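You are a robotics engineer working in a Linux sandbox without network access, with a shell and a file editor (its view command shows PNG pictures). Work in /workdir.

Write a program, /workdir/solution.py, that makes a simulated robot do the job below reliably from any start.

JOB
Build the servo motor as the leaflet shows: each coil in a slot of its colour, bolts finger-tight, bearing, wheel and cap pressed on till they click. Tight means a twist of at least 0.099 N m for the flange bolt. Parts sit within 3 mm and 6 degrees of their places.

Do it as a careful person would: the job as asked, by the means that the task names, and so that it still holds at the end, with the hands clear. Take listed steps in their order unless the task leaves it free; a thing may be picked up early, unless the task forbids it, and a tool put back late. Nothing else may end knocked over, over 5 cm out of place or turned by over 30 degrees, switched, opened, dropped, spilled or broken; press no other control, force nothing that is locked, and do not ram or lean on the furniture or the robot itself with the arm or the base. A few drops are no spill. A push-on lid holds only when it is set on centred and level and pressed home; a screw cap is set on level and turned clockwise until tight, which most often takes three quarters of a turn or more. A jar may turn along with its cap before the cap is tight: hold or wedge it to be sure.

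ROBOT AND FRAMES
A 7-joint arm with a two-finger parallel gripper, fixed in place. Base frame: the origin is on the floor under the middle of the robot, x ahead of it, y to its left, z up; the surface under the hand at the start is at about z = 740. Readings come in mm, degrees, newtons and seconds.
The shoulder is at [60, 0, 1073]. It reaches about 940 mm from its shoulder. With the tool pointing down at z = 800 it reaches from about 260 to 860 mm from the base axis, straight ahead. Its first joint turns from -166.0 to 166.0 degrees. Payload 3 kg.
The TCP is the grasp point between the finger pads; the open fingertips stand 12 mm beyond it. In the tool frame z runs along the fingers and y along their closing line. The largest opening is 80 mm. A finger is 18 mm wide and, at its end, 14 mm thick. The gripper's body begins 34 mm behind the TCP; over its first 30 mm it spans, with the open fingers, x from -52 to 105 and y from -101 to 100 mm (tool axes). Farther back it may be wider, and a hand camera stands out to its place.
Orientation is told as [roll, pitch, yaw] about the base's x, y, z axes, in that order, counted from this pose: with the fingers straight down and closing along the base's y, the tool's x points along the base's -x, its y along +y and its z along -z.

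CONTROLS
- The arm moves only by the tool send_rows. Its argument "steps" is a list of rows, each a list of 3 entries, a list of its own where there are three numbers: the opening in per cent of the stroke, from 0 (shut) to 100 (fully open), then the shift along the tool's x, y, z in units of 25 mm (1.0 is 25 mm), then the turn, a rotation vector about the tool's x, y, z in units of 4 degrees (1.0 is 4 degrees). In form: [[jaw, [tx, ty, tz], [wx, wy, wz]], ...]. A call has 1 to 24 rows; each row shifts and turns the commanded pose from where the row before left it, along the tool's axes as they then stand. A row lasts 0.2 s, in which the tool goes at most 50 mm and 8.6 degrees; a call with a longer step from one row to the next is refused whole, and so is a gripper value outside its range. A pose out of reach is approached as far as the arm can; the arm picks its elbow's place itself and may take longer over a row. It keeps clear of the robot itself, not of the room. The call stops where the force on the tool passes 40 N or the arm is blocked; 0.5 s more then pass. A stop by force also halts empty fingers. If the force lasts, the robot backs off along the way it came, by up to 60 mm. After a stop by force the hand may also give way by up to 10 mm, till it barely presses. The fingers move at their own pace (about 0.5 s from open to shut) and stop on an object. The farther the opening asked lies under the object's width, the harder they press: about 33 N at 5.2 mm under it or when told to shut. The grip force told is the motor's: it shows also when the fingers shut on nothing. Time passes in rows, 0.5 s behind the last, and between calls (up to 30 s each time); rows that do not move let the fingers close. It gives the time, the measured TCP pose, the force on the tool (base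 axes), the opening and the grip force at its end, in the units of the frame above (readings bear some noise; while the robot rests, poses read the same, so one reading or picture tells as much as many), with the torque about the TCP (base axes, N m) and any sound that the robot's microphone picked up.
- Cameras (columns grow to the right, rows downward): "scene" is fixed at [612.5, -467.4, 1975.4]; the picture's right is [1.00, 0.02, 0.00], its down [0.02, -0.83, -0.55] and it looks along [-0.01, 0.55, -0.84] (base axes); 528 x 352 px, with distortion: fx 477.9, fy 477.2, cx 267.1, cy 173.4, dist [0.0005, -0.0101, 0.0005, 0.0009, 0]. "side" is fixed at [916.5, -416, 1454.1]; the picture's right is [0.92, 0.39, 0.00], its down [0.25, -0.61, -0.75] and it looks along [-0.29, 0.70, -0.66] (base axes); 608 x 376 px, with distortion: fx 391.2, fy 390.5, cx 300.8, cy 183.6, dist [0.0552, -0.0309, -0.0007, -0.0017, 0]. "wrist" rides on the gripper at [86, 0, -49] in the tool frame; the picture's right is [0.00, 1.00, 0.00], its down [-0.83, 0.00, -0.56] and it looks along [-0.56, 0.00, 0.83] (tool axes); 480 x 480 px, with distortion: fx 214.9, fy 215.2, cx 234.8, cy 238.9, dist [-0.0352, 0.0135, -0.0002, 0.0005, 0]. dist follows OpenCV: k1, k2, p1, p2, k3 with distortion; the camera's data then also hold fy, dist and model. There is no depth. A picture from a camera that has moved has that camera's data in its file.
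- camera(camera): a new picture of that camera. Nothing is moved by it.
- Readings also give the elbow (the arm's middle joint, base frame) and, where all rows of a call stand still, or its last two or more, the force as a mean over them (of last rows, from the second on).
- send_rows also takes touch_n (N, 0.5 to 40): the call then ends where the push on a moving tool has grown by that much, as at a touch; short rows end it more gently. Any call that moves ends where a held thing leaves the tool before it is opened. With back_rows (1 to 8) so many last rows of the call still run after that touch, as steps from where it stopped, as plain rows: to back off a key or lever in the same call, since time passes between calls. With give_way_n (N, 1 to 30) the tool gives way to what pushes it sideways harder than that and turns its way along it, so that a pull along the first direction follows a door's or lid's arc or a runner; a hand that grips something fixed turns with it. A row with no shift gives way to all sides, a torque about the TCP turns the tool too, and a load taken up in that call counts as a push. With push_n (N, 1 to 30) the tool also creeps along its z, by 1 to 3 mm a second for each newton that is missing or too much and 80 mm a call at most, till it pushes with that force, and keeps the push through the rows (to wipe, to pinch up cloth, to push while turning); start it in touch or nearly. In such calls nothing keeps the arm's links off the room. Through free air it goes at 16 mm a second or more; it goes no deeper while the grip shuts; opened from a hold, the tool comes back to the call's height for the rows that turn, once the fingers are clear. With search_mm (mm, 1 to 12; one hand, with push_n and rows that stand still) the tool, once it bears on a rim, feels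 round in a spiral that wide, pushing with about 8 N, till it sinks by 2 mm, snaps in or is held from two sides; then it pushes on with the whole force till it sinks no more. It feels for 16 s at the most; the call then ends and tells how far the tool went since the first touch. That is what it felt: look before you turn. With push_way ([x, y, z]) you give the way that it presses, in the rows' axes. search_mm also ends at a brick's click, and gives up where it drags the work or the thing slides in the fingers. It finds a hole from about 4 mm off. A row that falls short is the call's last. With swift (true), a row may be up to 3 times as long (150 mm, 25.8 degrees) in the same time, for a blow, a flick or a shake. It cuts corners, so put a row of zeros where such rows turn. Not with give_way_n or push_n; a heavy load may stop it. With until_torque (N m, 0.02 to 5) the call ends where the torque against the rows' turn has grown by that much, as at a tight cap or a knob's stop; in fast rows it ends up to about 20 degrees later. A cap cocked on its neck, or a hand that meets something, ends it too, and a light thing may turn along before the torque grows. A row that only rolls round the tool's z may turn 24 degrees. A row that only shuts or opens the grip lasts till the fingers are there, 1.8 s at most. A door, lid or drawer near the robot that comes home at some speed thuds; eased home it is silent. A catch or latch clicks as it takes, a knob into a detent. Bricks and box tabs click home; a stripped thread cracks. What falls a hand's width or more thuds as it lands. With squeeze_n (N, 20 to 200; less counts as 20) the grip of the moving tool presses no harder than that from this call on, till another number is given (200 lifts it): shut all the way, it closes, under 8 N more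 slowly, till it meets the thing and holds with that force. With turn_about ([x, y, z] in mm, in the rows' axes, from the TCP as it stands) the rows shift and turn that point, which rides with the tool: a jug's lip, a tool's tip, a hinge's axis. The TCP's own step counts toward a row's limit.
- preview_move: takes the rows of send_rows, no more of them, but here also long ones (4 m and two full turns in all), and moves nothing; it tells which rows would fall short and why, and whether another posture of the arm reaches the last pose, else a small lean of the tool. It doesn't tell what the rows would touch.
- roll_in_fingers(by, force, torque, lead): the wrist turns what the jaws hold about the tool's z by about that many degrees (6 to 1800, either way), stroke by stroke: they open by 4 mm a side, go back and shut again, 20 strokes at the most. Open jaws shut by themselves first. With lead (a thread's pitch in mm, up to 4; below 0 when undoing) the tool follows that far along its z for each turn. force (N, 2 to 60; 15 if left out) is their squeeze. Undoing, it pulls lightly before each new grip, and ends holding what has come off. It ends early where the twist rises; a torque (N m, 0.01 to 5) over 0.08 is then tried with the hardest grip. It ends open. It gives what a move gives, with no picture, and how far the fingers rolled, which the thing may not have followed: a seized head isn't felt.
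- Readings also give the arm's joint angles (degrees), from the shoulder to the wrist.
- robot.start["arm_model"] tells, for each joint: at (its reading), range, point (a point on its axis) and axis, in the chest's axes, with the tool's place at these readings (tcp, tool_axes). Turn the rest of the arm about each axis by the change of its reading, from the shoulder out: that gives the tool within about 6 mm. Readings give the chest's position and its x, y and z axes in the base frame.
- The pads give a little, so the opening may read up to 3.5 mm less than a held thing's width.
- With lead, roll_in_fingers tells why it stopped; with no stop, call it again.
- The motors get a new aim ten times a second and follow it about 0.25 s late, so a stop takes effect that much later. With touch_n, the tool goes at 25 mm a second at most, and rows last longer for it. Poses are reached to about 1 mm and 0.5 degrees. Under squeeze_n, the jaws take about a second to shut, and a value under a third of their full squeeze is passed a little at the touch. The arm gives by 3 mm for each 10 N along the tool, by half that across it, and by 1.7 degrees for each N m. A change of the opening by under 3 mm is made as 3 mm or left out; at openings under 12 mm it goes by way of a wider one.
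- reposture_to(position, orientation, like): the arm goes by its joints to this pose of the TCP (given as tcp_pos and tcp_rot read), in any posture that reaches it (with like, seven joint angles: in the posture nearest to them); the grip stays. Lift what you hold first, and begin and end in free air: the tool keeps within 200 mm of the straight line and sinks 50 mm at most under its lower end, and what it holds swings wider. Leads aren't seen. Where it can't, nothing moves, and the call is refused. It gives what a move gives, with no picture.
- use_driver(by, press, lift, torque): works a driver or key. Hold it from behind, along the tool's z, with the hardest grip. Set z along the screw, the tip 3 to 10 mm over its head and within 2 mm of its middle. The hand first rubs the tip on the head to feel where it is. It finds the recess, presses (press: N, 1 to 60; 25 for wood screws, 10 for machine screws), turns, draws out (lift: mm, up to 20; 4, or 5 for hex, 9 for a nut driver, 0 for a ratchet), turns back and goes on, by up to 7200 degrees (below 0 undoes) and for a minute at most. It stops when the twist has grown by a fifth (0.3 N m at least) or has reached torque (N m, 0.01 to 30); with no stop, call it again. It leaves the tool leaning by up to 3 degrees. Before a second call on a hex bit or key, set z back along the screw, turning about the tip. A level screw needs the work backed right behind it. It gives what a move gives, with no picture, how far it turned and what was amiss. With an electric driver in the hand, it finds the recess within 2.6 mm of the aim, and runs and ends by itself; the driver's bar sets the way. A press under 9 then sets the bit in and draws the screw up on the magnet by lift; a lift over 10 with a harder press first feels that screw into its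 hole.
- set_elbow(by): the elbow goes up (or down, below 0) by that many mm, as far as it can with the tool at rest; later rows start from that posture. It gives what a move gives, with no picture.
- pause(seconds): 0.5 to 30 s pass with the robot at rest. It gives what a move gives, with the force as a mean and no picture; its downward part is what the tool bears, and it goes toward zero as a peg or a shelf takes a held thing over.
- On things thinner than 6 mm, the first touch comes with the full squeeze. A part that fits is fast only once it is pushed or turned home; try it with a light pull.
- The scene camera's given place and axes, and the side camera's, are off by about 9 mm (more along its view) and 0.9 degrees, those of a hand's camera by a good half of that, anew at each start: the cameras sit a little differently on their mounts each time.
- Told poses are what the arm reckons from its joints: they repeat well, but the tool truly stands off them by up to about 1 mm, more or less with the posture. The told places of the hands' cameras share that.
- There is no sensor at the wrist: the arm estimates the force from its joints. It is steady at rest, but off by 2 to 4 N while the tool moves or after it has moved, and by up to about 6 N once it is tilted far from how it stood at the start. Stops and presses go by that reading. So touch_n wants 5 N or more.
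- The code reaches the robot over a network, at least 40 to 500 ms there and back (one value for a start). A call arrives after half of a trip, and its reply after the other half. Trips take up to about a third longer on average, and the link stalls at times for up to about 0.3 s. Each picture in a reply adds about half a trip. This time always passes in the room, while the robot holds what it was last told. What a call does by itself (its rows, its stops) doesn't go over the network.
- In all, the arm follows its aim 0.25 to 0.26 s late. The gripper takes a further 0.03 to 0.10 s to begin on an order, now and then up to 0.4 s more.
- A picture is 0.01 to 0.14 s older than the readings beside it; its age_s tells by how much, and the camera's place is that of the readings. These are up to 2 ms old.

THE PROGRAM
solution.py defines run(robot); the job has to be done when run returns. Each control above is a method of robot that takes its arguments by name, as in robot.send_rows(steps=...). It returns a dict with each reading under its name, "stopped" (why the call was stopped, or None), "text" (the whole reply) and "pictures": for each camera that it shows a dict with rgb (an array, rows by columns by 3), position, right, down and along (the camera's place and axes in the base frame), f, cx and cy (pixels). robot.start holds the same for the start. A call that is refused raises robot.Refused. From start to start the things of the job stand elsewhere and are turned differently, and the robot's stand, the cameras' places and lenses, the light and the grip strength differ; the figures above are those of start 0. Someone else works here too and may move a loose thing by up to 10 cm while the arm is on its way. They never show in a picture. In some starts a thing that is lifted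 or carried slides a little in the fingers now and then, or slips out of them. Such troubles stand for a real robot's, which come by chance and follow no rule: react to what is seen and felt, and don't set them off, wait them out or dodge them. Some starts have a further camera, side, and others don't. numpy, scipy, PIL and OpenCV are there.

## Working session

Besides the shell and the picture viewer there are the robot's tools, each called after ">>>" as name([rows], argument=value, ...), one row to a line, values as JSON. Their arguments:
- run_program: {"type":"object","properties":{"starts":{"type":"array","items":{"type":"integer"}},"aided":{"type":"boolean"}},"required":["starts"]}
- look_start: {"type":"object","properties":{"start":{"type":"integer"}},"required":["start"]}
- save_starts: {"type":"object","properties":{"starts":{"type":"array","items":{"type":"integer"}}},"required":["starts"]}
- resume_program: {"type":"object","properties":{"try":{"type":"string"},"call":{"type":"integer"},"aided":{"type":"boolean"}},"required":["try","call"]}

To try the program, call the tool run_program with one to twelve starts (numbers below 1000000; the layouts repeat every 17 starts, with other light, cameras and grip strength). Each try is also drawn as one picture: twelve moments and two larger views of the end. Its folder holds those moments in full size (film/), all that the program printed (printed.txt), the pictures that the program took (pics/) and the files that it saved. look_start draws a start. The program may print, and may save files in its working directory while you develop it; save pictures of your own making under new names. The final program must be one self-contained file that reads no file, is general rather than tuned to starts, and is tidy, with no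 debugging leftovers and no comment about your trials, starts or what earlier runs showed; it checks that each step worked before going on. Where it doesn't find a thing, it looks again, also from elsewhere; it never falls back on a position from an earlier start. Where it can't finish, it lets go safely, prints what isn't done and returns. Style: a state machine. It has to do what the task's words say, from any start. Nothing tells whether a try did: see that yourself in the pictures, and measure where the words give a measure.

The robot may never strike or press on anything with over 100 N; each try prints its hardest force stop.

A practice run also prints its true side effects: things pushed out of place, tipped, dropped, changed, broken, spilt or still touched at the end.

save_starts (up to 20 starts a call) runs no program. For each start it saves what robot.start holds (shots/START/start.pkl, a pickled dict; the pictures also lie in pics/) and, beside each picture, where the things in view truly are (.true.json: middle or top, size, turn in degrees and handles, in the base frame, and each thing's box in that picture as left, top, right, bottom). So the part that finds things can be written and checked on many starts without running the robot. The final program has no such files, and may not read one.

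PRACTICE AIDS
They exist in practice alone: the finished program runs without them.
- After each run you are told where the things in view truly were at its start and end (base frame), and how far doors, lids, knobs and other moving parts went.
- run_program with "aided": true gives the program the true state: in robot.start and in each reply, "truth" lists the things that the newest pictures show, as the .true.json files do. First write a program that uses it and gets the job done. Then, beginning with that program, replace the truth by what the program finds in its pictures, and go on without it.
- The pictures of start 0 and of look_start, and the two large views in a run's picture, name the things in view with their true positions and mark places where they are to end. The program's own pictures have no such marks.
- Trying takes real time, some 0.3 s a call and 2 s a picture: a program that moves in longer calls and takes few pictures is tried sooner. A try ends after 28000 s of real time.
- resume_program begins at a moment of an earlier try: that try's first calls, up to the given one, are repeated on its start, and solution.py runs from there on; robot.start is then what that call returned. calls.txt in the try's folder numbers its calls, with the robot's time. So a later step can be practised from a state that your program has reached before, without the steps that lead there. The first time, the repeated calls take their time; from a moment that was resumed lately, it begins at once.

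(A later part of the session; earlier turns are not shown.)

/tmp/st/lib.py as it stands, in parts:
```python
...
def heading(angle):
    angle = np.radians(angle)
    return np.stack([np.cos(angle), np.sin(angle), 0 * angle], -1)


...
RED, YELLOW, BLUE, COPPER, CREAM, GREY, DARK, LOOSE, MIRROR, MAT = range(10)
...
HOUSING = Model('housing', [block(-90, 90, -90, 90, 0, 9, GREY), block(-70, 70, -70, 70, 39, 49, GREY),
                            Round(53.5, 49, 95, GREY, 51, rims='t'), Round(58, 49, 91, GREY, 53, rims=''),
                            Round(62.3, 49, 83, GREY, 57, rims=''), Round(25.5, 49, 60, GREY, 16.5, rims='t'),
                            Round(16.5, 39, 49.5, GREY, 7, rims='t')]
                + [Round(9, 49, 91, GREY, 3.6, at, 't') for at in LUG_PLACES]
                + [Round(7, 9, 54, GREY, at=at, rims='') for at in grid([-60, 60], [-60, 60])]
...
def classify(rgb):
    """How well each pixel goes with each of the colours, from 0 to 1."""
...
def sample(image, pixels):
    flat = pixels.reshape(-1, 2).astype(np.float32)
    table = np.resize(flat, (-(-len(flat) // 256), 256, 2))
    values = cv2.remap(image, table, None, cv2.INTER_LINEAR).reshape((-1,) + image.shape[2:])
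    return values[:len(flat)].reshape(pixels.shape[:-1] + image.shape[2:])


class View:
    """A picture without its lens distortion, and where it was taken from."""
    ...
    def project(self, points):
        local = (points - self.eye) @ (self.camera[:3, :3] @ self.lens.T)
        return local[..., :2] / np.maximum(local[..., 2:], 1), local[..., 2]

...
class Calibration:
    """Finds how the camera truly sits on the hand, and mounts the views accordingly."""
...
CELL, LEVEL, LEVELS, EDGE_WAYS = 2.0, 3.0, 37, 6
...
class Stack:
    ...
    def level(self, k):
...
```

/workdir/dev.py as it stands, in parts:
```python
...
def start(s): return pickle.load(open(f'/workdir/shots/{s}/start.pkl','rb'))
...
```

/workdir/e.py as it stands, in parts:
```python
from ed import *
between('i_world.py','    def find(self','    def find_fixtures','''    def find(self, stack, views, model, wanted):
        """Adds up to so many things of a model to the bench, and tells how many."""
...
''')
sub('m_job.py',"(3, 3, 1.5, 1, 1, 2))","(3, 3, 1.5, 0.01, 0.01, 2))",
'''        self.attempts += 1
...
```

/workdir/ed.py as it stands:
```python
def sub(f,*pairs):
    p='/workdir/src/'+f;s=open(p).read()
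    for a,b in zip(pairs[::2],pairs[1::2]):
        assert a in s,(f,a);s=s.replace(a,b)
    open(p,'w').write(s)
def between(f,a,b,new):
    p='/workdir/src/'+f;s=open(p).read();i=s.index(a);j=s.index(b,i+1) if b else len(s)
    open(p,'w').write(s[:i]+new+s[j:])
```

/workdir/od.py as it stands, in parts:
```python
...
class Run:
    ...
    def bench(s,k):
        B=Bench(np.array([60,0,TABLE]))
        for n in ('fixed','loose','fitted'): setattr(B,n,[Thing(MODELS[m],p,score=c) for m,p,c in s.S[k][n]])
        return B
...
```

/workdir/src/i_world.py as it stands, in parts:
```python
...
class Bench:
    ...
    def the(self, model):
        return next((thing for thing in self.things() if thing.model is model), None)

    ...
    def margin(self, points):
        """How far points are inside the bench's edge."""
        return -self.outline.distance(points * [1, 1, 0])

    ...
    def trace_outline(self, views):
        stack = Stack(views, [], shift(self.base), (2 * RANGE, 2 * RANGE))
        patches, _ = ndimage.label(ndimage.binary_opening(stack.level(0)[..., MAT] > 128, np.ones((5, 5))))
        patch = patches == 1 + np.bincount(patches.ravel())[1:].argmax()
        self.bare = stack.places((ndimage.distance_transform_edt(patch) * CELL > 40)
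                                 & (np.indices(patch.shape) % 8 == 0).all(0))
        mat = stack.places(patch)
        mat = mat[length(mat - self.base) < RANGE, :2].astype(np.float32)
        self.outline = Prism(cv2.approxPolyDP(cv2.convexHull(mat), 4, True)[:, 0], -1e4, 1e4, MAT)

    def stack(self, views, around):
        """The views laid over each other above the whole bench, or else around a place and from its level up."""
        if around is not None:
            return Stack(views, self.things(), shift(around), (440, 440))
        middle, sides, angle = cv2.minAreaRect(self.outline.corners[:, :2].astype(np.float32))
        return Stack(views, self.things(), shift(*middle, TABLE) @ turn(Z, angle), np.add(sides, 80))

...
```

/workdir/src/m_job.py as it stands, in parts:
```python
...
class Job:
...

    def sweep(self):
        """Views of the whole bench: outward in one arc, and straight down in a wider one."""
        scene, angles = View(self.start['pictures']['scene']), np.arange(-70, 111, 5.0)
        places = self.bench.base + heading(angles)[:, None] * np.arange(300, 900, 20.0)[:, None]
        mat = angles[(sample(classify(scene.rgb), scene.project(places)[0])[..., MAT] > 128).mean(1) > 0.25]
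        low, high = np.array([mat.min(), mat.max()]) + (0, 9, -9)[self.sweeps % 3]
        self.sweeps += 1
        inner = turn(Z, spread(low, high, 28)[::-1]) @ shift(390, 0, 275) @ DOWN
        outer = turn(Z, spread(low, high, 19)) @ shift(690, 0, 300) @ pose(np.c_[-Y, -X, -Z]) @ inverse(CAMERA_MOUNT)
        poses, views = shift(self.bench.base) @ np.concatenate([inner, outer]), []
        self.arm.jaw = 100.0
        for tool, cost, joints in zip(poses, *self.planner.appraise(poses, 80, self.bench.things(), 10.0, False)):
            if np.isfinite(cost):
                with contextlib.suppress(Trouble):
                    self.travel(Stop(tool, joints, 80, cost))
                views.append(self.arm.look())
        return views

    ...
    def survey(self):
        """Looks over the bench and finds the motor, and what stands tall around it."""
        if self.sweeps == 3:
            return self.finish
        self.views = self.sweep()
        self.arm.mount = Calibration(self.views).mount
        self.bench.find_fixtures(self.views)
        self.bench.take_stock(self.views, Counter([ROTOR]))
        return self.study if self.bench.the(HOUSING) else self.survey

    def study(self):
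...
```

View /workdir/v/a.png

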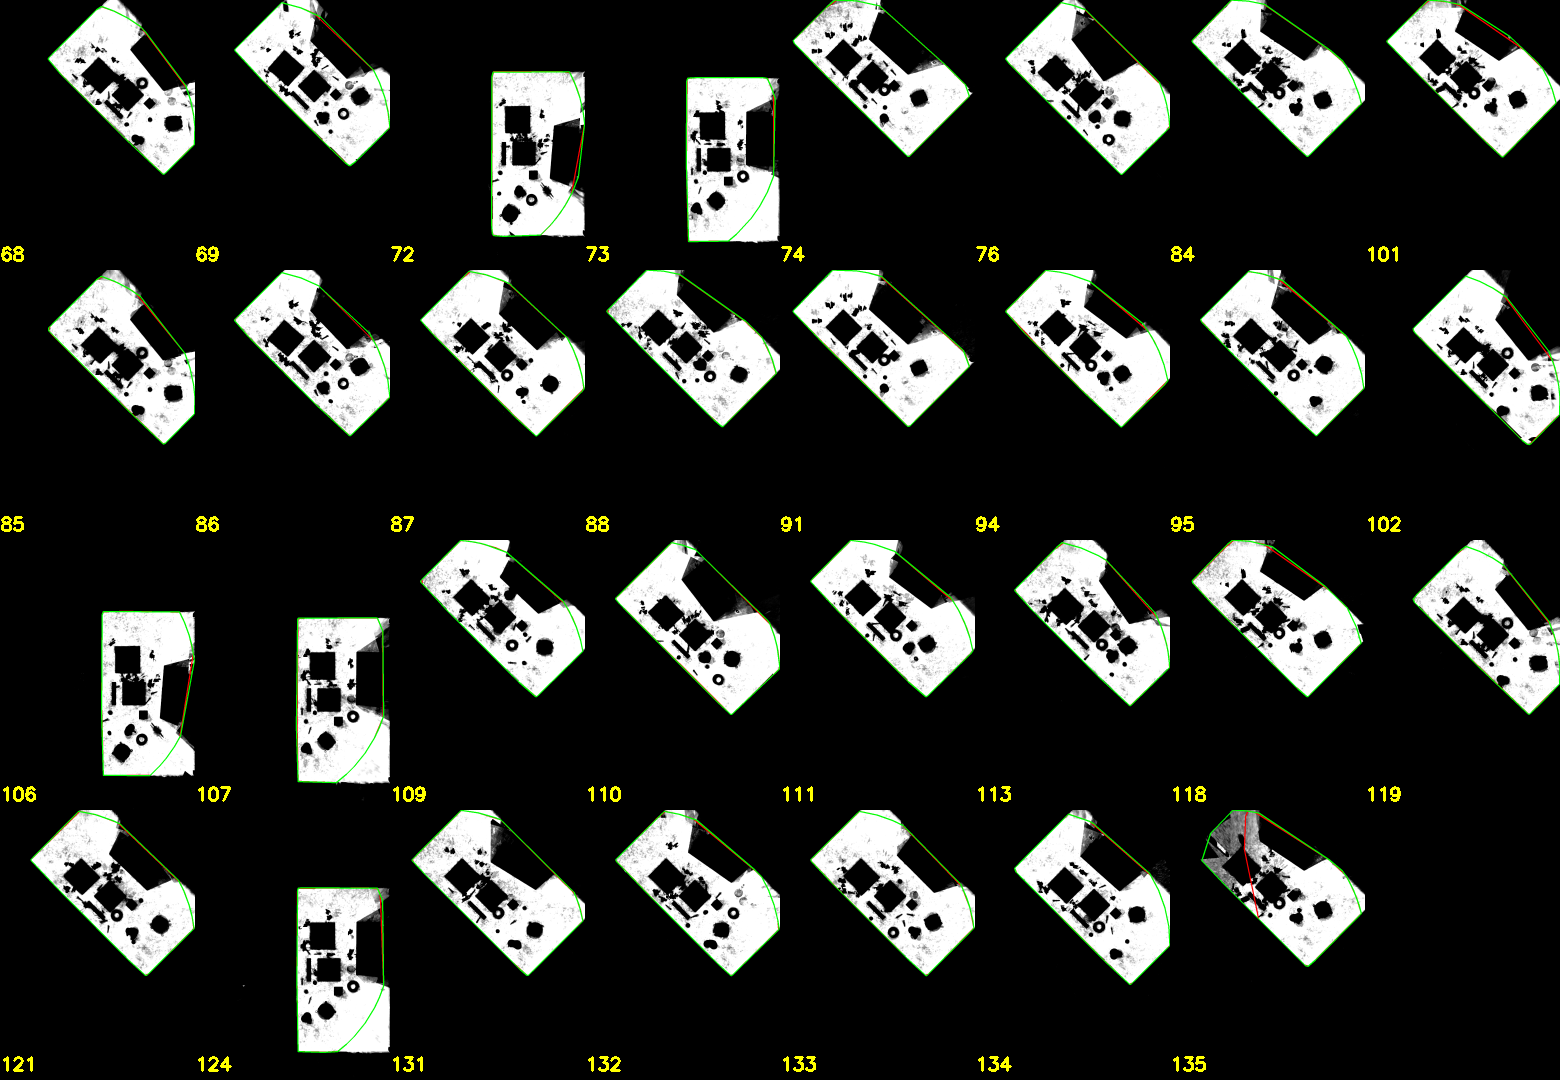

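```bash
cd /workdir; cat > q.py <<'E'
from ed import *
sub('i_world.py','''        patches, _ = ndimage.label(ndimage.binary_opening(stack.level(0)[..., MAT] > 128, np.ones((5, 5))))
        patch = patches == 1 + np.bincount(patches.ravel())[1:].argmax()
''','''        green = ndimage.binary_opening(stack.level(0)[..., MAT] > 64, np.ones((5, 5)))
        patches, _ = ndimage.label(ndimage.distance_transform_edt(~green) * CELL < 40)
        patch = green & (patches == np.bincount(patches[green]).argmax())
''')
sub('m_job.py','''    def sweep(self):
        """Views of the whole bench: outward in one arc, and straight down in a wider one."""
        scene, angles = View(self.start['pictures']['scene']), np.arange(-70, 111, 5.0)
        places = self.bench.base + heading(angles)[:, None] * np.arange(300, 900, 20.0)[:, None]
        mat = angles[(sample(classify(scene.rgb), scene.project(places)[0])[..., MAT] > 128).mean(1) > 0.25]
        low, high = np.array([mat.min(), mat.max()]) + (0, 9, -9)[self.sweeps % 3]
''','''    def arc(self):
        """The bearings between which the bench lies, as the fixed camera shows it and as far as it has been traced."""
        scene, angles = View(self.start['pictures']['scene']), np.arange(-70, 111, 5.0)
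        places = self.bench.base + heading(angles)[:, None] * np.arange(300, 900, 20.0)[:, None]
        mat = sample(classify(scene.rgb), scene.project(places)[0])[..., MAT] > 40
        if self.bench.outline:
            mat |= self.bench.margin(places.reshape(-1, 3)).reshape(mat.shape) > 20
        return angles[mat.mean(1) > 0.25][[0, -1]]

    def sweep(self):
        """Views of the whole bench: outward in one arc, and straight down in a wider one."""
        low, high = self.arc() + (0, 9, -9)[self.sweeps % 3]
''')
sub('m_job.py','''        self.views = self.sweep()
        self.arm.mount = Calibration(self.views).mount
''','''        arc, self.views = self.arc(), self.sweep()
        self.arm.mount = Calibration(self.views).mount
''')
sub('m_job.py','''        return self.study if self.bench.the(HOUSING) else self.survey
''','''        return self.study if self.bench.the(HOUSING) and abs(self.arc() - arc).max() < 25 else self.survey
''')
E
python3 q.py; grep -n -B12 -A8 'force on\|force passed\|stopped.*force' runs/019_start131/log.txt | cut -c1-330 | head -60
```

```text
54-   #43 t129 send1  [354.8 509.8 799.9] F [-2.3  3.2  3.2] w 20.9 
55-   #44 t131 send5  [354.9 510.  860.1] F [ 0.1  0.9 -1.4] w 20.3 
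56-   pic 17 true [355.0, 505.0, 831.0] yaw96.0 tilt9
57-   inhand [-2.7 -1.6  1.9] [ 4. -2.  1.] s0.68 [353.5 504.5 828.5] tilt8.4
58-CARRY [7] red coil [353.5 504.5 828.5] yaw95.9 tilt8.4 s0.68 real636 cpu117
59-   #46 t133 send5  [385.6 427.6 940.7] F [-1.5  1.2 -0.6] w 20.3 
60-   pic 18 true [386.0, 427.0, 911.0] yaw95.0 tilt1
61-   inhand [ 0.7  0.1 -0.6] [-0.1  0.7  0.5] s0.64 [385.4 426.8 909.3] tilt0.8
62-   goal [385.5 426.5 792. ] sight [ 0.2 -0.2  0. ]
63-INSERT [8] red coil [385.4 426.8 909.3] yaw94.4 tilt0.8 s0.68 real640 cpu117
64-   #48 t134 send3  [386.3 426.7 923.6] F [-0.3  0.3 -0.7] w 20.3 
65-   #49 t136 send2  [386.4 427.3 917.6] F [-0.9  0.7 -1.3] w 20.3 
66:   #50 t138 send11 {'touch_n': 7.0} [386.2 427.9 867.2] F [-2.7  1.7  0.3] w 20.1 stopped in row 6: the force on the tool changed by as much as was asked; the commanded pose now lies on the row's line, as far along as the tool got
67-   #51 t141 send8 {'push_n': 10} [385.8 427.5 861.6] F [-3.8 -0.9  6.3] w 20.3 
68-   #52 t144 send8 {'push_n': 10, 'search_mm': 3} [384.7 426.9 852.2] F [-1.7  1.7  0.1] w 20.1 the tool went since the first touch: [-1.1, -0.8, -9.2] | stopped in row 8: it sank and bears again, or is held from two sides; the commanded pose is now the measured one
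69-RELEASE [9] red coil [384.8 426.6 820.8] yaw95.8 tilt1.6 s0.68 real656 cpu117
70-   #53 t145 send1  [384.7 426.9 852.2] F [-1.   2.7  1.1] w 27.2 
71-   #54 t146 send4  [379.3 427.7 876. ] F [-1.9  2.1 -0.2] w 27.2 
72-   #55 t148 send3  [367.4 429.9 924.5] F [-1.8  0.5  0.2] w 56.2 
73-CHECK [10] red coil [384.8 426.6 820.8] yaw95.8 tilt1.6 s0.68 real659 cpu117
74-   pic 19 true [386.0, 426.0, 823.0] yaw96.0 tilt0
--
92-   #64 t164 send1  [307.  647.7 797.4] F [-2.1  0.4 -0.4] w 20.3 
93-   #65 t166 send5  [307.  647.6 856.9] F [-0.6  0.5 -1.6] w 20.3 
94-   pic 22 true [307.0, 647.0, 830.0] yaw-43.0 tilt0
95-   inhand [ 0.  -0.  -0.1] [0.2 0.5 0.4] s0.66 [306.9 647.3 830. ] tilt0.6
96-CARRY [17] red coil [306.9 647.3 830. ] yaw-43.2 tilt0.6 s0.60 real683 cpu118
97-   #67 t169 send10  [424.1 372.6 935.4] F [ 0.   0.4 -1.7] w 20.3 
98-   pic 23 true [424.0, 373.0, 908.0] yaw-25.0 tilt0
99-   inhand [-0.  -0.2  0.1] [0.4 0.3 1.4] s0.68 [424.1 372.5 908.4] tilt0.5
100-   goal [423.1 373.1 792. ] sight [ 0.3 -0.   0. ]
101-INSERT [18] red coil [424.1 372.5 908.4] yaw-26.0 tilt0.5 s0.60 real688 cpu118
102-   #69 t170 send3  [423.8 372.9 919.2] F [-0.8  0.1 -2.4] w 20.3 
103-   #70 t172 send2  [423.8 373.1 913.2] F [-1.   0.2 -2.7] w 20.3 
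104:   #71 t175 send11 {'touch_n': 7.0} [423.  373.1 858.7] F [-2.4  0.3 -0.8] w 20.3 stopped in row 7: the force on the tool changed by as much as was asked; the commanded pose now lies on the row's line, as far along as the tool got
105-   #72 t177 send8 {'push_n': 10} [423.3 373.5 849.5] F [-6.4 -2.9  9. ] w 20.3 
106-   #73 t178 send2  [423.3 373.4 849.6] F [-3.8 -0.8  0.3] w 20.3 
107-RELEASE [19] red coil [423.2 373.6 822.5] yaw-25.2 tilt0.2 s0.60 real698 cpu118
108-   #74 t179 send1  [424.  373.7 849.8] F [-1.9  0.5  1.1] w 27.4 
109-   #75 t181 send4  [424.4 372.8 874.5] F [-1.7  1.1 -1.4] w 27.4 
110-   #76 t182 send3  [424.6 371.5 924.5] F [-3.4  0.   0.1] w 56.2 
111-CHECK [20] red coil [423.1 373.6 822.6] yaw-25.0 tilt0.3 s0.60 real700 cpu118
112-   pic 24 true [422.0, 373.0, 823.0] yaw-24.0 tilt0
--
132-   inhand [-0.9 -0.2  0.5] [0.5 1.2 1. ] s0.64 [ 75.7 740.8 830. ] tilt1.2
133-CARRY [27] red coil [ 75.7 740.8 830. ] yaw20.9 tilt1.2 s0.58 real716 cpu119
134-   #87 t202 send24  [353.9 383.5 987.2] F [-1.5 -0.3 -0.9] w 20.3 [ 88  -5 -35 137  -5  47 104] 
135-   #88 t203 send3  [357.8 368.3 936.8] F [-2.9  1.2 -2. ] w 20.3 
136-   #89 t204 repo  [357.9 368.3 936.5] F [-2.6  1.3 -1.8] w 20.3 [ 92   0 -41 141  -3  38 107] [ 74   0 -23 141  -2  38 107] 
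137-   #90 t206 repo  [357.9 368.3 937.1] F [-3.2  1.3 -2.1] w 20.3 [ 92   0 -41 141  -3  38 107] [ 57   0  -6 141  -1  38 106] 
138-   pic 28 true [358.0, 368.0, 910.0] yaw-144.0 tilt2
139-   inhand [ 0.2 -0.1 -0.2] [0.2 0.1 0.6] s0.67 [358.8 367.2 908.9] tilt0.2
140-   goal [358.  367.3 792. ] sight [-0.2  0.   0. ]
141-INSERT [28] red coil [358.8 367.2 908.9] yaw-145.8 tilt0.2 s0.58 real729 cpu120
142-   #92 t208 send3  [357.2 368.4 920.2] F [-2.2  0.   0.3] w 20.3 
143-   #93 t209 send2  [357.2 368.4 914.9] F [-1.5 -0.1  0.1] w 20.3 
144:   #94 t213 send11 {'touch_n': 7.0} [357.8 367.9 852.8] F [-0.8  0.9 -0.3] w 20.3 stopped in row 11: the force on the tool changed by as much as was asked; the commanded pose now lies on the row's line, as far along as the tool got
145-   #95 t215 send8 {'push_n': 10} [358.2 367.9 849.8] F [-2.2 -2.1  9.5] w 20.3 
146-   #96 t216 send2  [358.  367.9 849.9] F [-1.9  0.5  1.6] w 20.3 
147-RELEASE [29] red coil [358.9 367.1 821.6] yaw-145.4 tilt0.5 s0.58 real740 cpu120
```

```bash
cd /workdir; cat sm.sh; sh sm.sh 019 | cut -c1-400
```

```text
# summary of runs: sh sm.sh 017
cd /workdir/runs; for d in $1_*; do f=$d/log.txt; echo "$d snap=$(grep -c 'heard: snap' $f) twist=$(grep ' roll ' $f | grep -c 'stopped[^|]*twist') roll=$(grep -c ' roll ' $f) skip=$(grep -c '^SKIP' $f) trouble=$(grep -c TROUBLE $f) left=$(grep -c 'left the tool' $f) thud=$(grep -c 'thud' $f) search=$(grep -c '^SEARCH' $f) rake=$(grep -c '^RAKE' $f) putback=$(grep -c '^PUT_BACK' $f) push=$(grep -c '^PUSH_HOME' $f) states=$(grep -c '^[A-Z_]* \[' $f) $(tail -1 $f | cut -c1-50)"; done
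019_start119 snap=3 twist=4 roll=11 skip=0 trouble=0 left=0 thud=0 search=2 rake=1 putback=0 push=0 states=271 END t 1986.4 mem 697 cpu 284.716271677
019_start121 snap=3 twist=4 roll=12 skip=0 trouble=0 left=0 thud=0 search=1 rake=0 putback=0 push=0 states=239 END t 1672.5 mem 700 cpu 242.807113437
019_start124 snap=3 twist=4 roll=9 skip=0 trouble=0 left=0 thud=0 search=0 rake=0 putback=1 push=1 states=231 END t 1586.1 mem 664 cpu 212.064504672
019_start131 snap=3 twist=4 roll=12 skip=0 trouble=1 left=1 thud=1 search=1 rake=0 putback=0 push=0 states=219 END t 1568.4 mem 707 cpu 205.661485207
019_start132 snap=3 twist=4 roll=11 skip=0 trouble=2 left=2 thud=1 search=2 rake=0 putback=0 push=0 states=275 END t 1994.9 mem 722 cpu 283.675062889
019_start133 snap=3 twist=4 roll=11 skip=0 trouble=1 left=1 thud=1 search=1 rake=0 putback=1 push=0 states=229 END t 1577.1 mem 702 cpu 228.256621938
019_start134 snap=3 twist=4 roll=11 skip=0 trouble=0 left=0 thud=0 search=0 rake=0 putback=0 push=0 states=218 END t 1539.7 mem 703 cpu 221.752303835
019_start135 snap=0 twist=0 roll=0 skip=2 trouble=0 left=0 thud=0 search=48 rake=0 putback=0 push=0 states=184 END t 2918.2 mem 694 cpu 1332.418750858
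```

```bash
cd /workdir; for s in 131 134; do grep -n 'stopped' runs/019_start$s/log.txt | grep -v 'changed by as much\|sank and bears\|twist' | cut -c1-330; done; grep -h 'stopped' runs/01[789]*/log.txt | sed 's/.*stopped/stopped/; s/[0-9.]\+/N/g' | cut -c1-120 | sort | uniq -c | sort -rn
```

```text
747:   keys {'stopped': None, 'time': 882.6, 'tcp_pos': [389.0, 322.8, 888.1], 'tcp_rot': [0.4, -0.8, -55.7], 'contact_force': [-0.7, -0.9, -0.6], 'mean force': [-0.74, -0.89, -0.49], 'moment': [0.14, -0.16, 0.11], 'grip_width': 20.1, 'grasp_force': 0.2, 'joint angles': [32.1, 4.2, 12.3, 145.1, -3.5, 30.6, 103.0], 'elbow': [138.
749:   #439 t936 roll {'by': 1800, 'force': 40, 'torque': 0.2, 'lead': 1.25} [389.1 322.9 885.4] F [-1.4 -1.2 -2.7] w 17.5 stopped: the force on the tool passed its limit at 40 N (the readings are from after the stop); the commanded pose is now the measured one | fingers rolled: 710.0 | strokes: 5
846:   #503 t1511 send13  [543.1 192.2 895.8] F [-0.7  0.3 -1.8] w 0.0 [ 14  11   6 133  -1  35  23] heard: thud | stopped in row 5: the held thing left the tool; the commanded pose is now the measured one
357:   #204 t385 send8 {'push_n': 10, 'search_mm': 3} [493.2 323.8 849.7] F [3.  0.9 2.9] w 20.2 the tool went since the first touch: [0.0, 1.7, -15.7] | stopped in row 8: the force on the tool passed its limit at 40 N (the readings are from after the stop); the commanded pose is now the measured
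773:   keys {'stopped': None, 'time': 897.2, 'tcp_pos': [530.4, 252.2, 891.1], 'tcp_rot': [0.6, 0.0, -75.9], 'contact_force': [0.1, 1.0, 1.2], 'mean force': [0.12, 0.93, 1.14], 'moment': [0.03, 0.08, 0.11], 'grip_width': 20.7, 'grasp_force': 0.0, 'joint angles': [32.3, 13.4, -4.0, 131.1, 1.3, 35.0, 103.2], 'elbow': [192.1, 77.0,
    356 stopped in row N: the force on the tool changed by as much as was asked; the commanded pose now lies on the row's line, 
     86 stopped: the twist at the wrist rose to the torque asked for
     72 stopped in row N: it sank and bears again, or is held from two sides; the commanded pose is now the measured one
     31 stopped in row N: the held thing left the tool; the commanded pose is now the measured one
      4 stopped in row N: the force on the tool passed its limit at N N (the readings are from after the stop); the commanded po
      3 stopped': None, 'time': N, 'tcp_pos': [N, N, N], 'tcp_rot': [N, N, -N], 'contact_force': [N, -N, -N], 'mean force': [N, 
      2 stopped: the force on the tool passed its limit at N N (the readings are from after the stop); the commanded pose is now
      2 stopped': None, 'time': N, 'tcp_pos': [N, N, N], 'tcp_rot': [-N, N, -N], 'contact_force': [N, N, N], 'mean force': [N, N
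      2 stopped': None, 'time': N, 'tcp_pos': [N, N, N], 'tcp_rot': [-N, -N, -N], 'contact_force': [N, -N, -N], 'mean force': [N
      1 stopped': None, 'time': N, 'tcp_pos': [N, N, N], 'tcp_rot': [N, N, -N], 'contact_force': [N, N, N], 'mean force': [N, N,
      1 stopped': None, 'time': N, 'tcp_pos': [N, N, N], 'tcp_rot': [N, N, -N], 'contact_force': [N, -N, N], 'mean force': [N, N
      1 stopped': None, 'time': N, 'tcp_pos': [N, N, N], 'tcp_rot': [N, N, -N], 'contact_force': [N, -N, N], 'mean force': [N, -
      1 stopped': None, 'time': N, 'tcp_pos': [N, N, N], 'tcp_rot': [N, -N, -N], 'contact_force': [N, N, -N], 'mean force': [N, 
      1 stopped': None, 'time': N, 'tcp_pos': [N, N, N], 'tcp_rot': [N, -N, -N], 'contact_force': [N, -N, N], 'mean force': [-N,
      1 stopped': None, 'time': N, 'tcp_pos': [N, N, N], 'tcp_rot': [N, -N, -N], 'contact_force': [-N, -N, -N], 'mean force': [-
      1 stopped': None, 'time': N, 'tcp_pos': [N, N, N], 'tcp_rot': [-N, N, -N], 'contact_force': [N, N, -N], 'mean force': [N, 
      1 stopped': None, 'time': N, 'tcp_pos': [N, N, N], 'tcp_rot': [-N, N, -N], 'contact_force': [N, -N, -N], 'mean force': [N,
      1 stopped': None, 'time': N, 'tcp_pos': [N, N, N], 'tcp_rot': [-N, N, -N], 'contact_force': [-N, N, -N], 'mean force': [-N
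      1 stopped': None, 'time': N, 'tcp_pos': [N, N, N], 'tcp_rot': [-N, N, -N], 'contact_force': [-N, -N, N], 'mean force': [-N
      1 stopped': None, 'time': N, 'tcp_pos': [N, N, N], 'tcp_rot': [-N, -N, -N], 'contact_force': [N, N, N], 'mean force': [N, 
      1 stopped': None, 'time': N, 'tcp_pos': [N, N, N], 'tcp_rot': [-N, -N, -N], 'contact_force': [-N, N, -N], 'mean force': [-
      1 stopped': None, 'time': N, 'tcp_pos': [N, N, N], 'tcp_rot': [-N, -N, -N], 'contact_force': [-N, -N, -N], 'mean force': [
      1 stopped': None, 'time': N, 'tcp_pos': [N, -N, N], 'tcp_rot': [-N, N, -N], 'contact_force': [-N, -N, N], 'mean force': [-
      1 stopped': None, 'time': N, 'tcp_pos': [N, -N, N], 'tcp_rot': [-N, N, -N], 'contact_force': [-N, -N, -N], 'mean force': [
```

```bash
cd /workdir; sed -n 738,790p runs/019_start131/log.txt | grep -v keys | cut -c1-230; sed -n 350,362p runs/019_start134/log.txt | cut -c1-200; grep -n 'passed its limit' runs/01[78]*/log.txt | cut -c1-200
```

```text
   pic 115 true [389.0, 455.0, 859.0] yaw116.0 tilt0
   checked (array([388.6, 454.8, 858.5]), 1.1) tilt0.0 yaw134.9 s0.71
ACCEPT [179] bolt [388.9 455.  859.5] yaw134.9 tilt0.0 s0.71 real1501 cpu192
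CHOOSE [180] bolt [388.9 455.  859.5] yaw134.9 tilt0.0 s0.71 real1501 cpu192
TIGHTEN [181] real1501 cpu192
   #434 t818 send5  [388.4 323.4 932.9] F [-2.6 -1.3 -1.7] w 26.2 
   #435 t821 send9 {'touch_n': 8.0} [388.5 323.7 892.6] F [-2.4 -0.6 -0.3] w 26.2 
   #436 t822 send1  [389.  323.6 892.8] F [ 0.3 -0.4  0.1] w 12.2 
   #437 t883 roll {'by': 1800, 'force': 40, 'torque': 0.2, 'lead': 1.25} [389.  322.8 888.1] F [-0.7 -0.9 -0.6] w 20.1 fingers rolled: 1030.0 | strokes: 7
   #438 t884 send3 {'touch_n': 8.0} [388.8 324.  888.9] F [-1.  -0.6 -0.5] w 20.1 
   #439 t936 roll {'by': 1800, 'force': 40, 'torque': 0.2, 'lead': 1.25} [389.1 322.9 885.4] F [-1.4 -1.2 -2.7] w 17.5 stopped: the force on the tool passed its limit at 40 N (the readings are from after the stop); the commanded p
   #440 t938 send3 {'touch_n': 8.0} [388.7 323.8 886.6] F [-1.6 -1.4 -2.2] w 17.1 
   #441 t973 roll {'by': 1800, 'force': 40, 'torque': 0.2, 'lead': 1.25} [388.9 323.  885.5] F [-0.8 -0.7 -1.8] w 20.1 fingers rolled: 415.0 | strokes: 5 | stopped: the twist at the wrist rose to the torque asked for
   #442 t974 send1  [388.9 323.  885.5] F [-0.7 -0.6 -1.9] w 26.0 
   #443 t976 send4  [388.5 323.2 930.1] F [-0.3 -0.5 -1.4] w 26.0 
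CHOOSE [182] real1646 cpu192
TIGHTEN [183] real1646 cpu192
   #444 t977 send4  [454.2 390.1 932.5] F [-0.6 -0.4 -0.1] w 26.0 
   #445 t978 repo  [454.6 390.2 932.1] F [-1.9  0.2 -1.2] w 26.0 [ 44  11   0 125   0  42 -75] [ 44  11   0 125   0  42 -75] 
   #446 t981 send9 {'touch_n': 8.0} [454.2 390.  893.5] F [-1.2  0.6 -1. ] w 26.0 
   #447 t982 send1  [454.4 390.1 893.5] F [-0.6  1.  -1. ] w 13.5 
   #448 t1045 roll {'by': 1800, 'force': 40, 'torque': 0.2, 'lead': 1.25} [455.1 388.8 888.9] F [-0.7 -2.6 -1.1] w 22.6 fingers rolled: 1110.0 | strokes: 7
   #449 t1046 send3 {'touch_n': 8.0} [455.1 388.8 888.9] F [-0.8 -2.6 -1.3] w 22.6 
   #450 t1106 roll {'by': 1800, 'force': 40, 'torque': 0.2, 'lead': 1.25} [455.  388.9 886.9] F [-1.  -1.3 -1.9] w 23.6 fingers rolled: 900.0 | strokes: 6
   #451 t1108 send3 {'touch_n': 8.0} [455.  388.9 885.9] F [-1.6 -1.3 -1.9] w 23.6 
   #452 t1138 roll {'by': 1800, 'force': 40, 'torque': 0.2, 'lead': 1.25} [455.  389.  885.8] F [-0.3  0.3 -1.3] w 23.2 fingers rolled: 184.0 | strokes: 4 | stopped: the twist at the wrist rose to the torque asked for
   #453 t1140 send1  [455.  389.  885.8] F [-0.2  0.2 -1.3] w 26.0 
   #454 t1141 send4  [454.9 388.9 931. ] F [-1.6 -1.7 -0.9] w 26.0 
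CHOOSE [184] real1819 cpu192
TIGHTEN [185] real1819 cpu192
   #455 t1143 send6  [322.8 389.7 933.5] F [-1.5 -3.1 -1.8] w 26.0 
   #456 t1146 send9 {'touch_n': 8.0} [323.  389.2 892.7] F [-2.7  0.4 -1.1] w 26.0 
   #457 t1147 send1  [323.  389.2 892.8] F [-2.5  0.2 -1.2] w 12.2 
   #458 t1208 roll {'by': 1800, 'force': 40, 'torque': 0.2, 'lead': 1.25} [323.  389.  888.5] F [-0.8  0.9 -2.9] w 20.1 fingers rolled: 1020.0 | strokes: 7
   #459 t1209 send3 {'touch_n': 8.0} [323.  389.9 889.1] F [-1.4  0.3 -2.6] w 20.1 
   #460 t1278 roll {'by': 1800, 'force': 40, 'torque': 0.2, 'lead': 1.25} [323.1 389.1 885.3] F [-0.1 -1.  -1.4] w 20.1 fingers rolled: 1070.0 | strokes: 7
   #461 t1279 send3 {'touch_n': 8.0} [323.1 389.  885.3] F [ 0.  -0.9 -1.5] w 20.1 
   #462 t1301 roll {'by': 1800, 'force': 40, 'torque': 0.2, 'lead': 1.25} [323.1 389.  885.1] F [-2.2  0.1 -1.1] w 20.1 fingers rolled: 64.0 | strokes: 3 | stopped: the twist at the wrist rose to the torque asked for
   #463 t1302 send1  [323.1 389.  885.1] F [-2.1  0.1 -1. ] w 26.2 
   #464 t1303 send4  [323.  388.9 930.3] F [-1.4 -0.3 -1.5] w 26.2 
CHOOSE [186] real1991 cpu192
TIGHTEN [187] real1991 cpu192
   #465 t1304 send4  [388.8 455.2 932.6] F [-2. -2. -2.] w 26.2 
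   #466 t1308 send9 {'touch_n': 8.0} [388.5 455.2 892.9] F [-0.3 -2.2 -0.6] w 26.2 
   #467 t1308 send1  [388.9 454.9 893. ] F [ 0.9 -3.4 -0.3] w 12.2 
   #468 t1368 roll {'by': 1800, 'force': 40, 'torque': 0.2, 'lead': 1.25} [389.1 454.9 888.9] F [-1.4 -1.8 -1.2] w 20.1 fingers rolled: 1010.0 | strokes: 7
   #469 t1369 send3 {'touch_n': 8.0} [389.3 454.9 890. ] F [-1.2 -2.  -1.1] w 20.1 
   #470 t1436 roll {'by': 1800, 'force': 40, 'torque': 0.2, 'lead': 1.25} [389.  454.8 886.6] F [-3.1 -0.9  0.3] w 20.7 fingers rolled: 1080.0 | strokes: 7
   #471 t1438 send3 {'touch_n': 8.0} [389.  454.9 885.7] F [-3.3 -1.1  0.2] w 20.7 
   #472 t1459 roll {'by': 1800, 'force': 40, 'torque': 0.2, 'lead': 1.25} [389.  455.4 885.7] F [-1.2 -0.1 -2. ] w 20.1 fingers rolled: 87.0 | strokes: 3 | stopped: the twist at the wrist rose to the torque asked for
   #473 t1460 send1  [389.  455.4 885.7] F [-1.3 -0.1 -2.1] w 26.2 
   #474 t1462 send4  [389.1 454.9 930.6] F [-0.3 -0.2 -0.5] w 26.2 
   inhand [ 1.4  0.2 -0.2] [-0.4  2.4 -0.1] s0.52 [492.7 320.  908.9] tilt2.3
   goal [493.  321.8 792. ] sight [ 0.  -0.1 -0. ]
INSERT [88] blue coil [492.7 320.  908.9] yaw174.9 tilt2.3 s0.61 real729 cpu147
   #200 t375 send3  [493.1 320.7 920.5] F [-0.1  0.3  0.6] w 20.2 
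   #201 t376 send2  [493.5 320.7 914.1] F [ 1.5 -0.1  0.7] w 20.2 
   #202 t379 send11 {'touch_n': 7.0} [492.9 321.9 865.7] F [ 2.1  2.9 -1.1] w 20.2 stopped in row 6: the force on the tool changed by as much as was asked; the commanded pose now lies on the row's lin
   #203 t381 send8 {'push_n': 10} [493.  322.  865.3] F [-0.4  1.8  8.4] w 20.2 
   #204 t385 send8 {'push_n': 10, 'search_mm': 3} [493.2 323.8 849.7] F [3.  0.9 2.9] w 20.2 the tool went since the first touch: [0.0, 1.7, -15.7] | stopped in row 8: the force on the tool passed its
RELEASE [89] blue coil [493.2 323.8 822.2] yaw175.1 tilt2.0 s0.61 real743 cpu147
   #205 t386 send1  [493.  323.5 849.7] F [1.2 0.4 1.2] w 27.4 
   #206 t388 send4  [491.8 322.5 874.8] F [ 1.  -0.2  0.1] w 27.4 
   #207 t389 send3  [490.3 321.5 924.4] F [2.3 0.2 1.7] w 56.4 
CHECK [90] blue coil [493.2 323.8 822.2] yaw175.1 tilt2.0 s0.61 real746 cpu147
runs/017_start85/log.txt:506:   #309 t714 send1  [547.2 446.1 758.9] F [-2.3 -2.6  9.5] w 25.4 stopped in row 1: the force on the tool passed its limit at 40 N (the readings are from after the stop); 
runs/017_start91/log.txt:374:   #230 t591 send1  [154.5 403.6 791.7] F [-2.3  0.4  0.6] w 39.2 stopped in row 1: the force on the tool passed its limit at 40 N (the readings are from after the stop); 
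runs/017_start91/log.txt:960:   #561 t1187 repo  [227.  362.7 845.1] F [-1.8 -1.2  3.2] w 49.7 stopped: the force on the tool passed its limit at 40 N (the readings are from after the stop); the comma
runs/017_start94/log.txt:686:   #395 t757 send1  [533.1 633.8 765.7] F [-0.3 -1.6  0.9] w 0.0 stopped in row 1: the force on the tool passed its limit at 40 N (the readings are from after the stop); t
```

```bash
cd /workdir; cat lv.sh; grep -n '^[A-Z_]* \[.*ring\|plan home' runs/019_start119/log.txt | grep -A1 'ring' | cut -c1-170 | head -70
```

```text
# lv.sh run from to : condensed log between state numbers
awk -v a=$2 -v b=$3 '/^[A-Z_]+ \[[0-9]+\]/{match($0,/\[[0-9]+\]/);k=substr($0,RSTART+1,RLENGTH-2)+0} k>=a&&k<=b' runs/$1/log.txt | sed 's/ real[0-9]* cpu[0-9]*//; s/  */ /g; s/\[ /[/g; s/ \]/]/g' | grep -v "${4:-^ #\|^CHOOSE\|^RELEASE\|^ACCEPT\|^INSERT\|^CARRY\|^APPROACH\|^GRASP\|^ goal}" | cut -c1-${5:-170}
577:INSPECT [139] busbar ring [713.7 411.9 747.1] yaw33.6 tilt0.0 s0.48 real1568 cpu201
581:PREPARE [140] busbar ring [713.9 410.2 746.7] yaw33.0 tilt0.0 s0.57 real1574 cpu201
582:   plan home=False w13.5 grip0.0 pick2.4/0 open30 place0.5/0 [ 68.1 599.9 740. ]
583:APPROACH [141] busbar ring [713.9 410.2 746.7] yaw33.0 tilt0.0 s0.57 real1580 cpu204
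590:GRASP [142] busbar ring [713.5 410.7 746.8] yaw32.6 tilt0.0 s0.54 real1590 cpu205
596:LOSE [143] busbar ring [713.5 410.7 746.8] yaw32.6 tilt0.0 s0.54 real1598 cpu205
611:INSPECT [146] busbar ring [713.  473.7 746.9] yaw5.2 tilt0.1 s0.51 real1633 cpu216
615:PREPARE [147] busbar ring [713.8 473.9 746.7] yaw12.1 tilt0.0 s0.53 real1642 cpu217
616:   plan home=True w13.5 grip1.8 pick2.6/20 open30 place4.9/20 [601.  318.8 848. ]
617:APPROACH [148] busbar ring [713.8 473.9 746.7] yaw12.1 tilt0.0 s0.53 real1644 cpu218
624:GRASP [149] busbar ring [712.1 474.7 746.9] yaw11.8 tilt0.0 s0.52 real1655 cpu218
631:CARRY [150] busbar ring [714.5 475.4 805.6] yaw-153.1 tilt1.5 s0.52 real1663 cpu218
636:INSERT [151] busbar ring [601.2 318.9 886.9] yaw-150.0 tilt0.3 s0.52 real1667 cpu219
640:RELEASE [152] busbar ring [601.  319.7 854.5] yaw-149.8 tilt0.2 s0.52 real1672 cpu219
644:CHECK [153] busbar ring [601.  319.7 854.5] yaw-149.8 tilt0.2 s0.52 real1676 cpu219
647:ACCEPT [154] busbar ring [601.  318.9 854.8] yaw-149.8 tilt0.0 s0.61 real1678 cpu219
648:CHOOSE [155] busbar ring [601.  318.9 854.8] yaw-149.8 tilt0.0 s0.61 real1678 cpu219
654:   plan home=True w12 grip4.0 pick2.6/30 open28 place2.5/30 [601.  318.8 756. ]
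688:INSPECT [166] bearing [777.9 124.4 744.7] yaw49.5 tilt0.0 s0.52 real1721 cpu221
692:PREPARE [167] bearing [776.8 122.9 744.7] yaw52.0 tilt0.0 s0.79 real1725 cpu222
693:   plan home=True w32 grip0.0 pick0.7/0 open48 place1.4/0 [601.  318.8 866. ]
694:APPROACH [168] bearing [776.8 122.9 744.7] yaw52.0 tilt0.0 s0.79 real1726 cpu222
698:GRASP [169] bearing [777.1 123.  745. ] yaw56.8 tilt0.0 s0.63 real1731 cpu223
705:CARRY [170] bearing [779.2 124.  803.9] yaw36.9 tilt1.4 s0.63 real1738 cpu223
710:INSERT [171] bearing [600.2 319.4 926. ] yaw60.3 tilt1.7 s0.63 real1744 cpu223
718:RELEASE [172] bearing [602.9 321.  863.1] yaw60.4 tilt0.4 s0.63 real1769 cpu223
722:CHECK [173] bearing [602.3 320.1 863.4] yaw60.6 tilt0.1 s0.63 real1776 cpu223
729:ACCEPT [174] bearing [601.  318.8 870.8] yaw60.6 tilt0.0 s0.69 real1784 cpu224
730:CHOOSE [175] bearing [601.  318.8 870.8] yaw60.6 tilt0.0 s0.69 real1785 cpu224
736:   plan home=False w44 grip11.1 pick7.8/50 open60 place3.3/50 [148.1 647.9 740. ]
```

```bash
cd /workdir; sed -n 577,612p runs/019_start119/log.txt | cut -c1-190;  sed -n 730,790p runs/019_start119/log.txt | grep -v '^   #' | cut -c1-190
```

```text
INSPECT [139] busbar ring [713.7 411.9 747.1] yaw33.6 tilt0.0 s0.48 real1568 cpu201
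   #341 t708 send11  [703.5 430.1 890.8] F [ 1.1  0.  -0.2] w 80.0 
   pic 90 true [714.0, 410.0, 747.0] yaw64.0 tilt0
   confirm busbar ring [ 0.2 -1.7 -0.4] tilt0 0.57
PREPARE [140] busbar ring [713.9 410.2 746.7] yaw33.0 tilt0.0 s0.57 real1574 cpu201
   plan home=False w13.5 grip0.0 pick2.4/0 open30 place0.5/0 [ 68.1 599.9 740. ]
APPROACH [141] busbar ring [713.9 410.2 746.7] yaw33.0 tilt0.0 s0.57 real1580 cpu204
   #343 t717 send24  [688.1 424.6 885.4] F [ 2.7 -1.3 -0.3] w 50.0 [ 21  52  18  69 -12  61 -59] 
   #344 t721 send19  [694.2 438.3 831.5] F [3.1 1.  0.7] w 50.0 [  15   63   33   62  -33   62 -165] 
   #345 t723 repo  [694.  438.8 831.5] F [ 1.1 -1.3  1.8] w 50.0 [  23   59   17   62  -17   59 -171] [  24   61   16   62  -16   60 -171] 
   #346 t724 repo  [694.3 438.5 832. ] F [ 0.3 -0.5 -0.5] w 50.0 [  33   58    2   63   -2   58 -177] [  34   58    0   62    0   58 -178] 
   pic 91 true [714.0, 410.0, 747.0] yaw64.0 tilt0
   confirm busbar ring [-0.3  0.5  0. ] tilt0 0.54
GRASP [142] busbar ring [713.5 410.7 746.8] yaw32.6 tilt0.0 s0.54 real1590 cpu205
   #348 t726 send1  [694.  438.7 831.6] F [ 0.2 -0.5 -0.6] w 30.0 
   #349 t730 send12 {'touch_n': 8.0} [695.2 439.5 766.1] F [ 2.1 -0.3  0.4] w 30.0 stopped in row 11: the force on the tool changed by as much as was asked; the commanded pose now lies on th
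   #350 t732 send6 {'touch_n': 8.0} [695.7 439.4 766.1] F [ 1.1 -0.7 -0.9] w 30.0 stopped in row 4: the force on the tool changed by as much as was asked; the commanded pose now lies on the 
   #351 t732 send1  [695.8 439.2 766.1] F [ 1.2 -0.7 -1.4] w 30.0 
   #352 t734 send6  [694.7 439.  831.7] F [ 2.3 -0.6 -0.3] w 30.0 
LOSE [143] busbar ring [713.5 410.7 746.8] yaw32.6 tilt0.0 s0.54 real1598 cpu205
SEARCH [144] real1598 cpu205
   #353 t736 send4  [745.  428.7 923.6] F [ 0.6 -0.5 -0.2] w 79.8 
   pic 92 
   #355 t741 send19  [713.2 317.3 901.1] F [1.1 1.3 1. ] w 79.8 [ 33  40 -11  86  24  50 -80] 
   pic 93 
   #357 t745 send15  [676.4 411.1 923.4] F [ 2.5 -1.  -0.2] w 79.8 [ 49  52 -27  63  26  76  22] 
   #358 t747 repo  [676.2 411.  923.6] F [ 0.5 -1.  -0.7] w 79.8 [32 49  0 64  4 73 31] [32 49  0 64  4 73 30] 
   pic 94 
   #360 t750 send9  [595.8 478.7 864.5] F [0.9 0.3 2.3] w 79.8 
   pic 95 
   confirm rotor [ 0.7 -1.6 -0. ] tilt0 0.52
   confirm bearing [0.2 0.2 0.2] tilt0 0.52
   rear housing[946.  94. 766.]t0s0.49 cap[672. -32. 757.]t0s0.50 rotor[874. 293. 811.]t0s0.52 bearing[778. 124. 745.]t0s0.52 wheel[592.  86. 744.]t0s0.52 bolt[614. 161. 747.]t88s0.50 bolt[1
CHOOSE [145] real1623 cpu210
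INSPECT [146] busbar ring [713.  473.7 746.9] yaw5.2 tilt0.1 s0.51 real1633 cpu216
   #362 t764 send7  [645.9 473.8 873.8] F [ 1.4 -1.   2. ] w 79.8 
CHOOSE [175] bearing [601.  318.8 870.8] yaw60.6 tilt0.0 s0.69 real1785 cpu224
INSPECT [176] rear housing [945.8  94.5 765.7] yaw96.7 tilt0.1 s0.49 real1785 cpu224
   pic 113 true [946.0, 93.0, 766.0] yaw6.0 tilt0
   confirm rear housing [ 1.5 -1.7  0.3] tilt0 0.57
PREPARE [177] rear housing [947.3  92.8 766. ] yaw96.5 tilt0.1 s0.57 real1790 cpu224
   plan home=False w44 grip11.1 pick7.8/50 open60 place3.3/50 [148.1 647.9 740. ]
APPROACH [178] rear housing [947.3  92.8 766. ] yaw96.5 tilt0.1 s0.57 real1793 cpu226
   pic 114 true [946.0, 93.0, 766.0] yaw6.0 tilt0
   confirm rear housing [-1.1  1.3  0. ] tilt0 0.55
GRASP [179] rear housing [946.2  94.1 766. ] yaw96.8 tilt0.1 s0.55 real1801 cpu227
   pic 115 true [946.0, 93.0, 826.0] yaw7.0 tilt0
   inhand [ 0.3 -0.3 -0.1] [ 0.5 -1.1  0.9] s0.58 [946.4  93.9 825.8] tilt1.3
CARRY [180] rear housing [946.4  93.9 825.8] yaw-173.0 tilt1.3 s0.55 real1812 cpu227
   pic 116 true [149.0, 647.0, 801.0] yaw0.0 tilt1
   inhand [ 0.3 -0.1 -0.3] [ 0.2 -0.7  0.3] s0.61 [148.7 647.5 800.6] tilt0.8
   pic 117 true [69.0, 599.0, 800.0] yaw0.0 tilt2
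   inhand [ 0.1 -0.  -0.1] [-0.  -0.3 -0.1] s0.61 [ 68.4 599.5 800.2] tilt0.3
   goal [ 68.1 599.9 740. ] sight [0. 0. 0.]
INSERT [181] rear housing [ 68.4 599.5 800.2] yaw-179.9 tilt0.3 s0.55 real1834 cpu228
RELEASE [182] rear housing [ 68.5 600.  766.4] yaw-179.9 tilt0.3 s0.55 real1840 cpu228
CHOOSE [183] rear housing [ 68.5 600.  766.4] yaw-179.9 tilt0.3 s0.55 real1843 cpu228
INSPECT [184] rear housing [ 68.5 600.  766.4] yaw-179.9 tilt0.3 s0.55 real1843 cpu228
   pic 118 true [68.0, 600.0, 766.0] yaw-1.0 tilt0
   confirm rear housing [-0.6  0.5 -0.4] tilt0 0.6
PREPARE [185] rear housing [ 67.9 600.5 766. ] yaw179.7 tilt0.2 s0.60 real1846 cpu228
   plan home=True w44 grip0.0 pick0.5/0 open60 place0.9/0 [601.  318.8 831.5]
APPROACH [186] rear housing [ 67.9 600.5 766. ] yaw179.7 tilt0.2 s0.60 real1848 cpu229
   pic 119 true [68.0, 600.0, 766.0] yaw-1.0 tilt0
   confirm rear housing [-0.7 -0.2  0. ] tilt0 0.58
GRASP [187] rear housing [ 67.2 600.3 766.1] yaw179.7 tilt0.3 s0.58 real1852 cpu230
   pic 120 true [68.0, 599.0, 825.0] yaw-1.0 tilt0
   inhand [-0.3 -0.3 -0.2] [ 0.2 -0.2  0.2] s0.52 [ 66.8 599.9 825.7] tilt0.4
CARRY [188] rear housing [ 66.8 599.9 825.7] yaw179.6 tilt0.4 s0.58 real1862 cpu230
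   pic 121 true [601.0, 317.0, 948.0] yaw-45.0 tilt1
   inhand [-0.  -0.1 -0. ] [-0.4  0.  -0.2] s0.58 [600.7 318.1 948.4] tilt0.6
   goal [601.  318.8 831.5] sight [0. 0. 0.]
INSERT [189] rear housing [600.7 318.1 948.4] yaw135.2 tilt0.6 s0.58 real1870 cpu230
```

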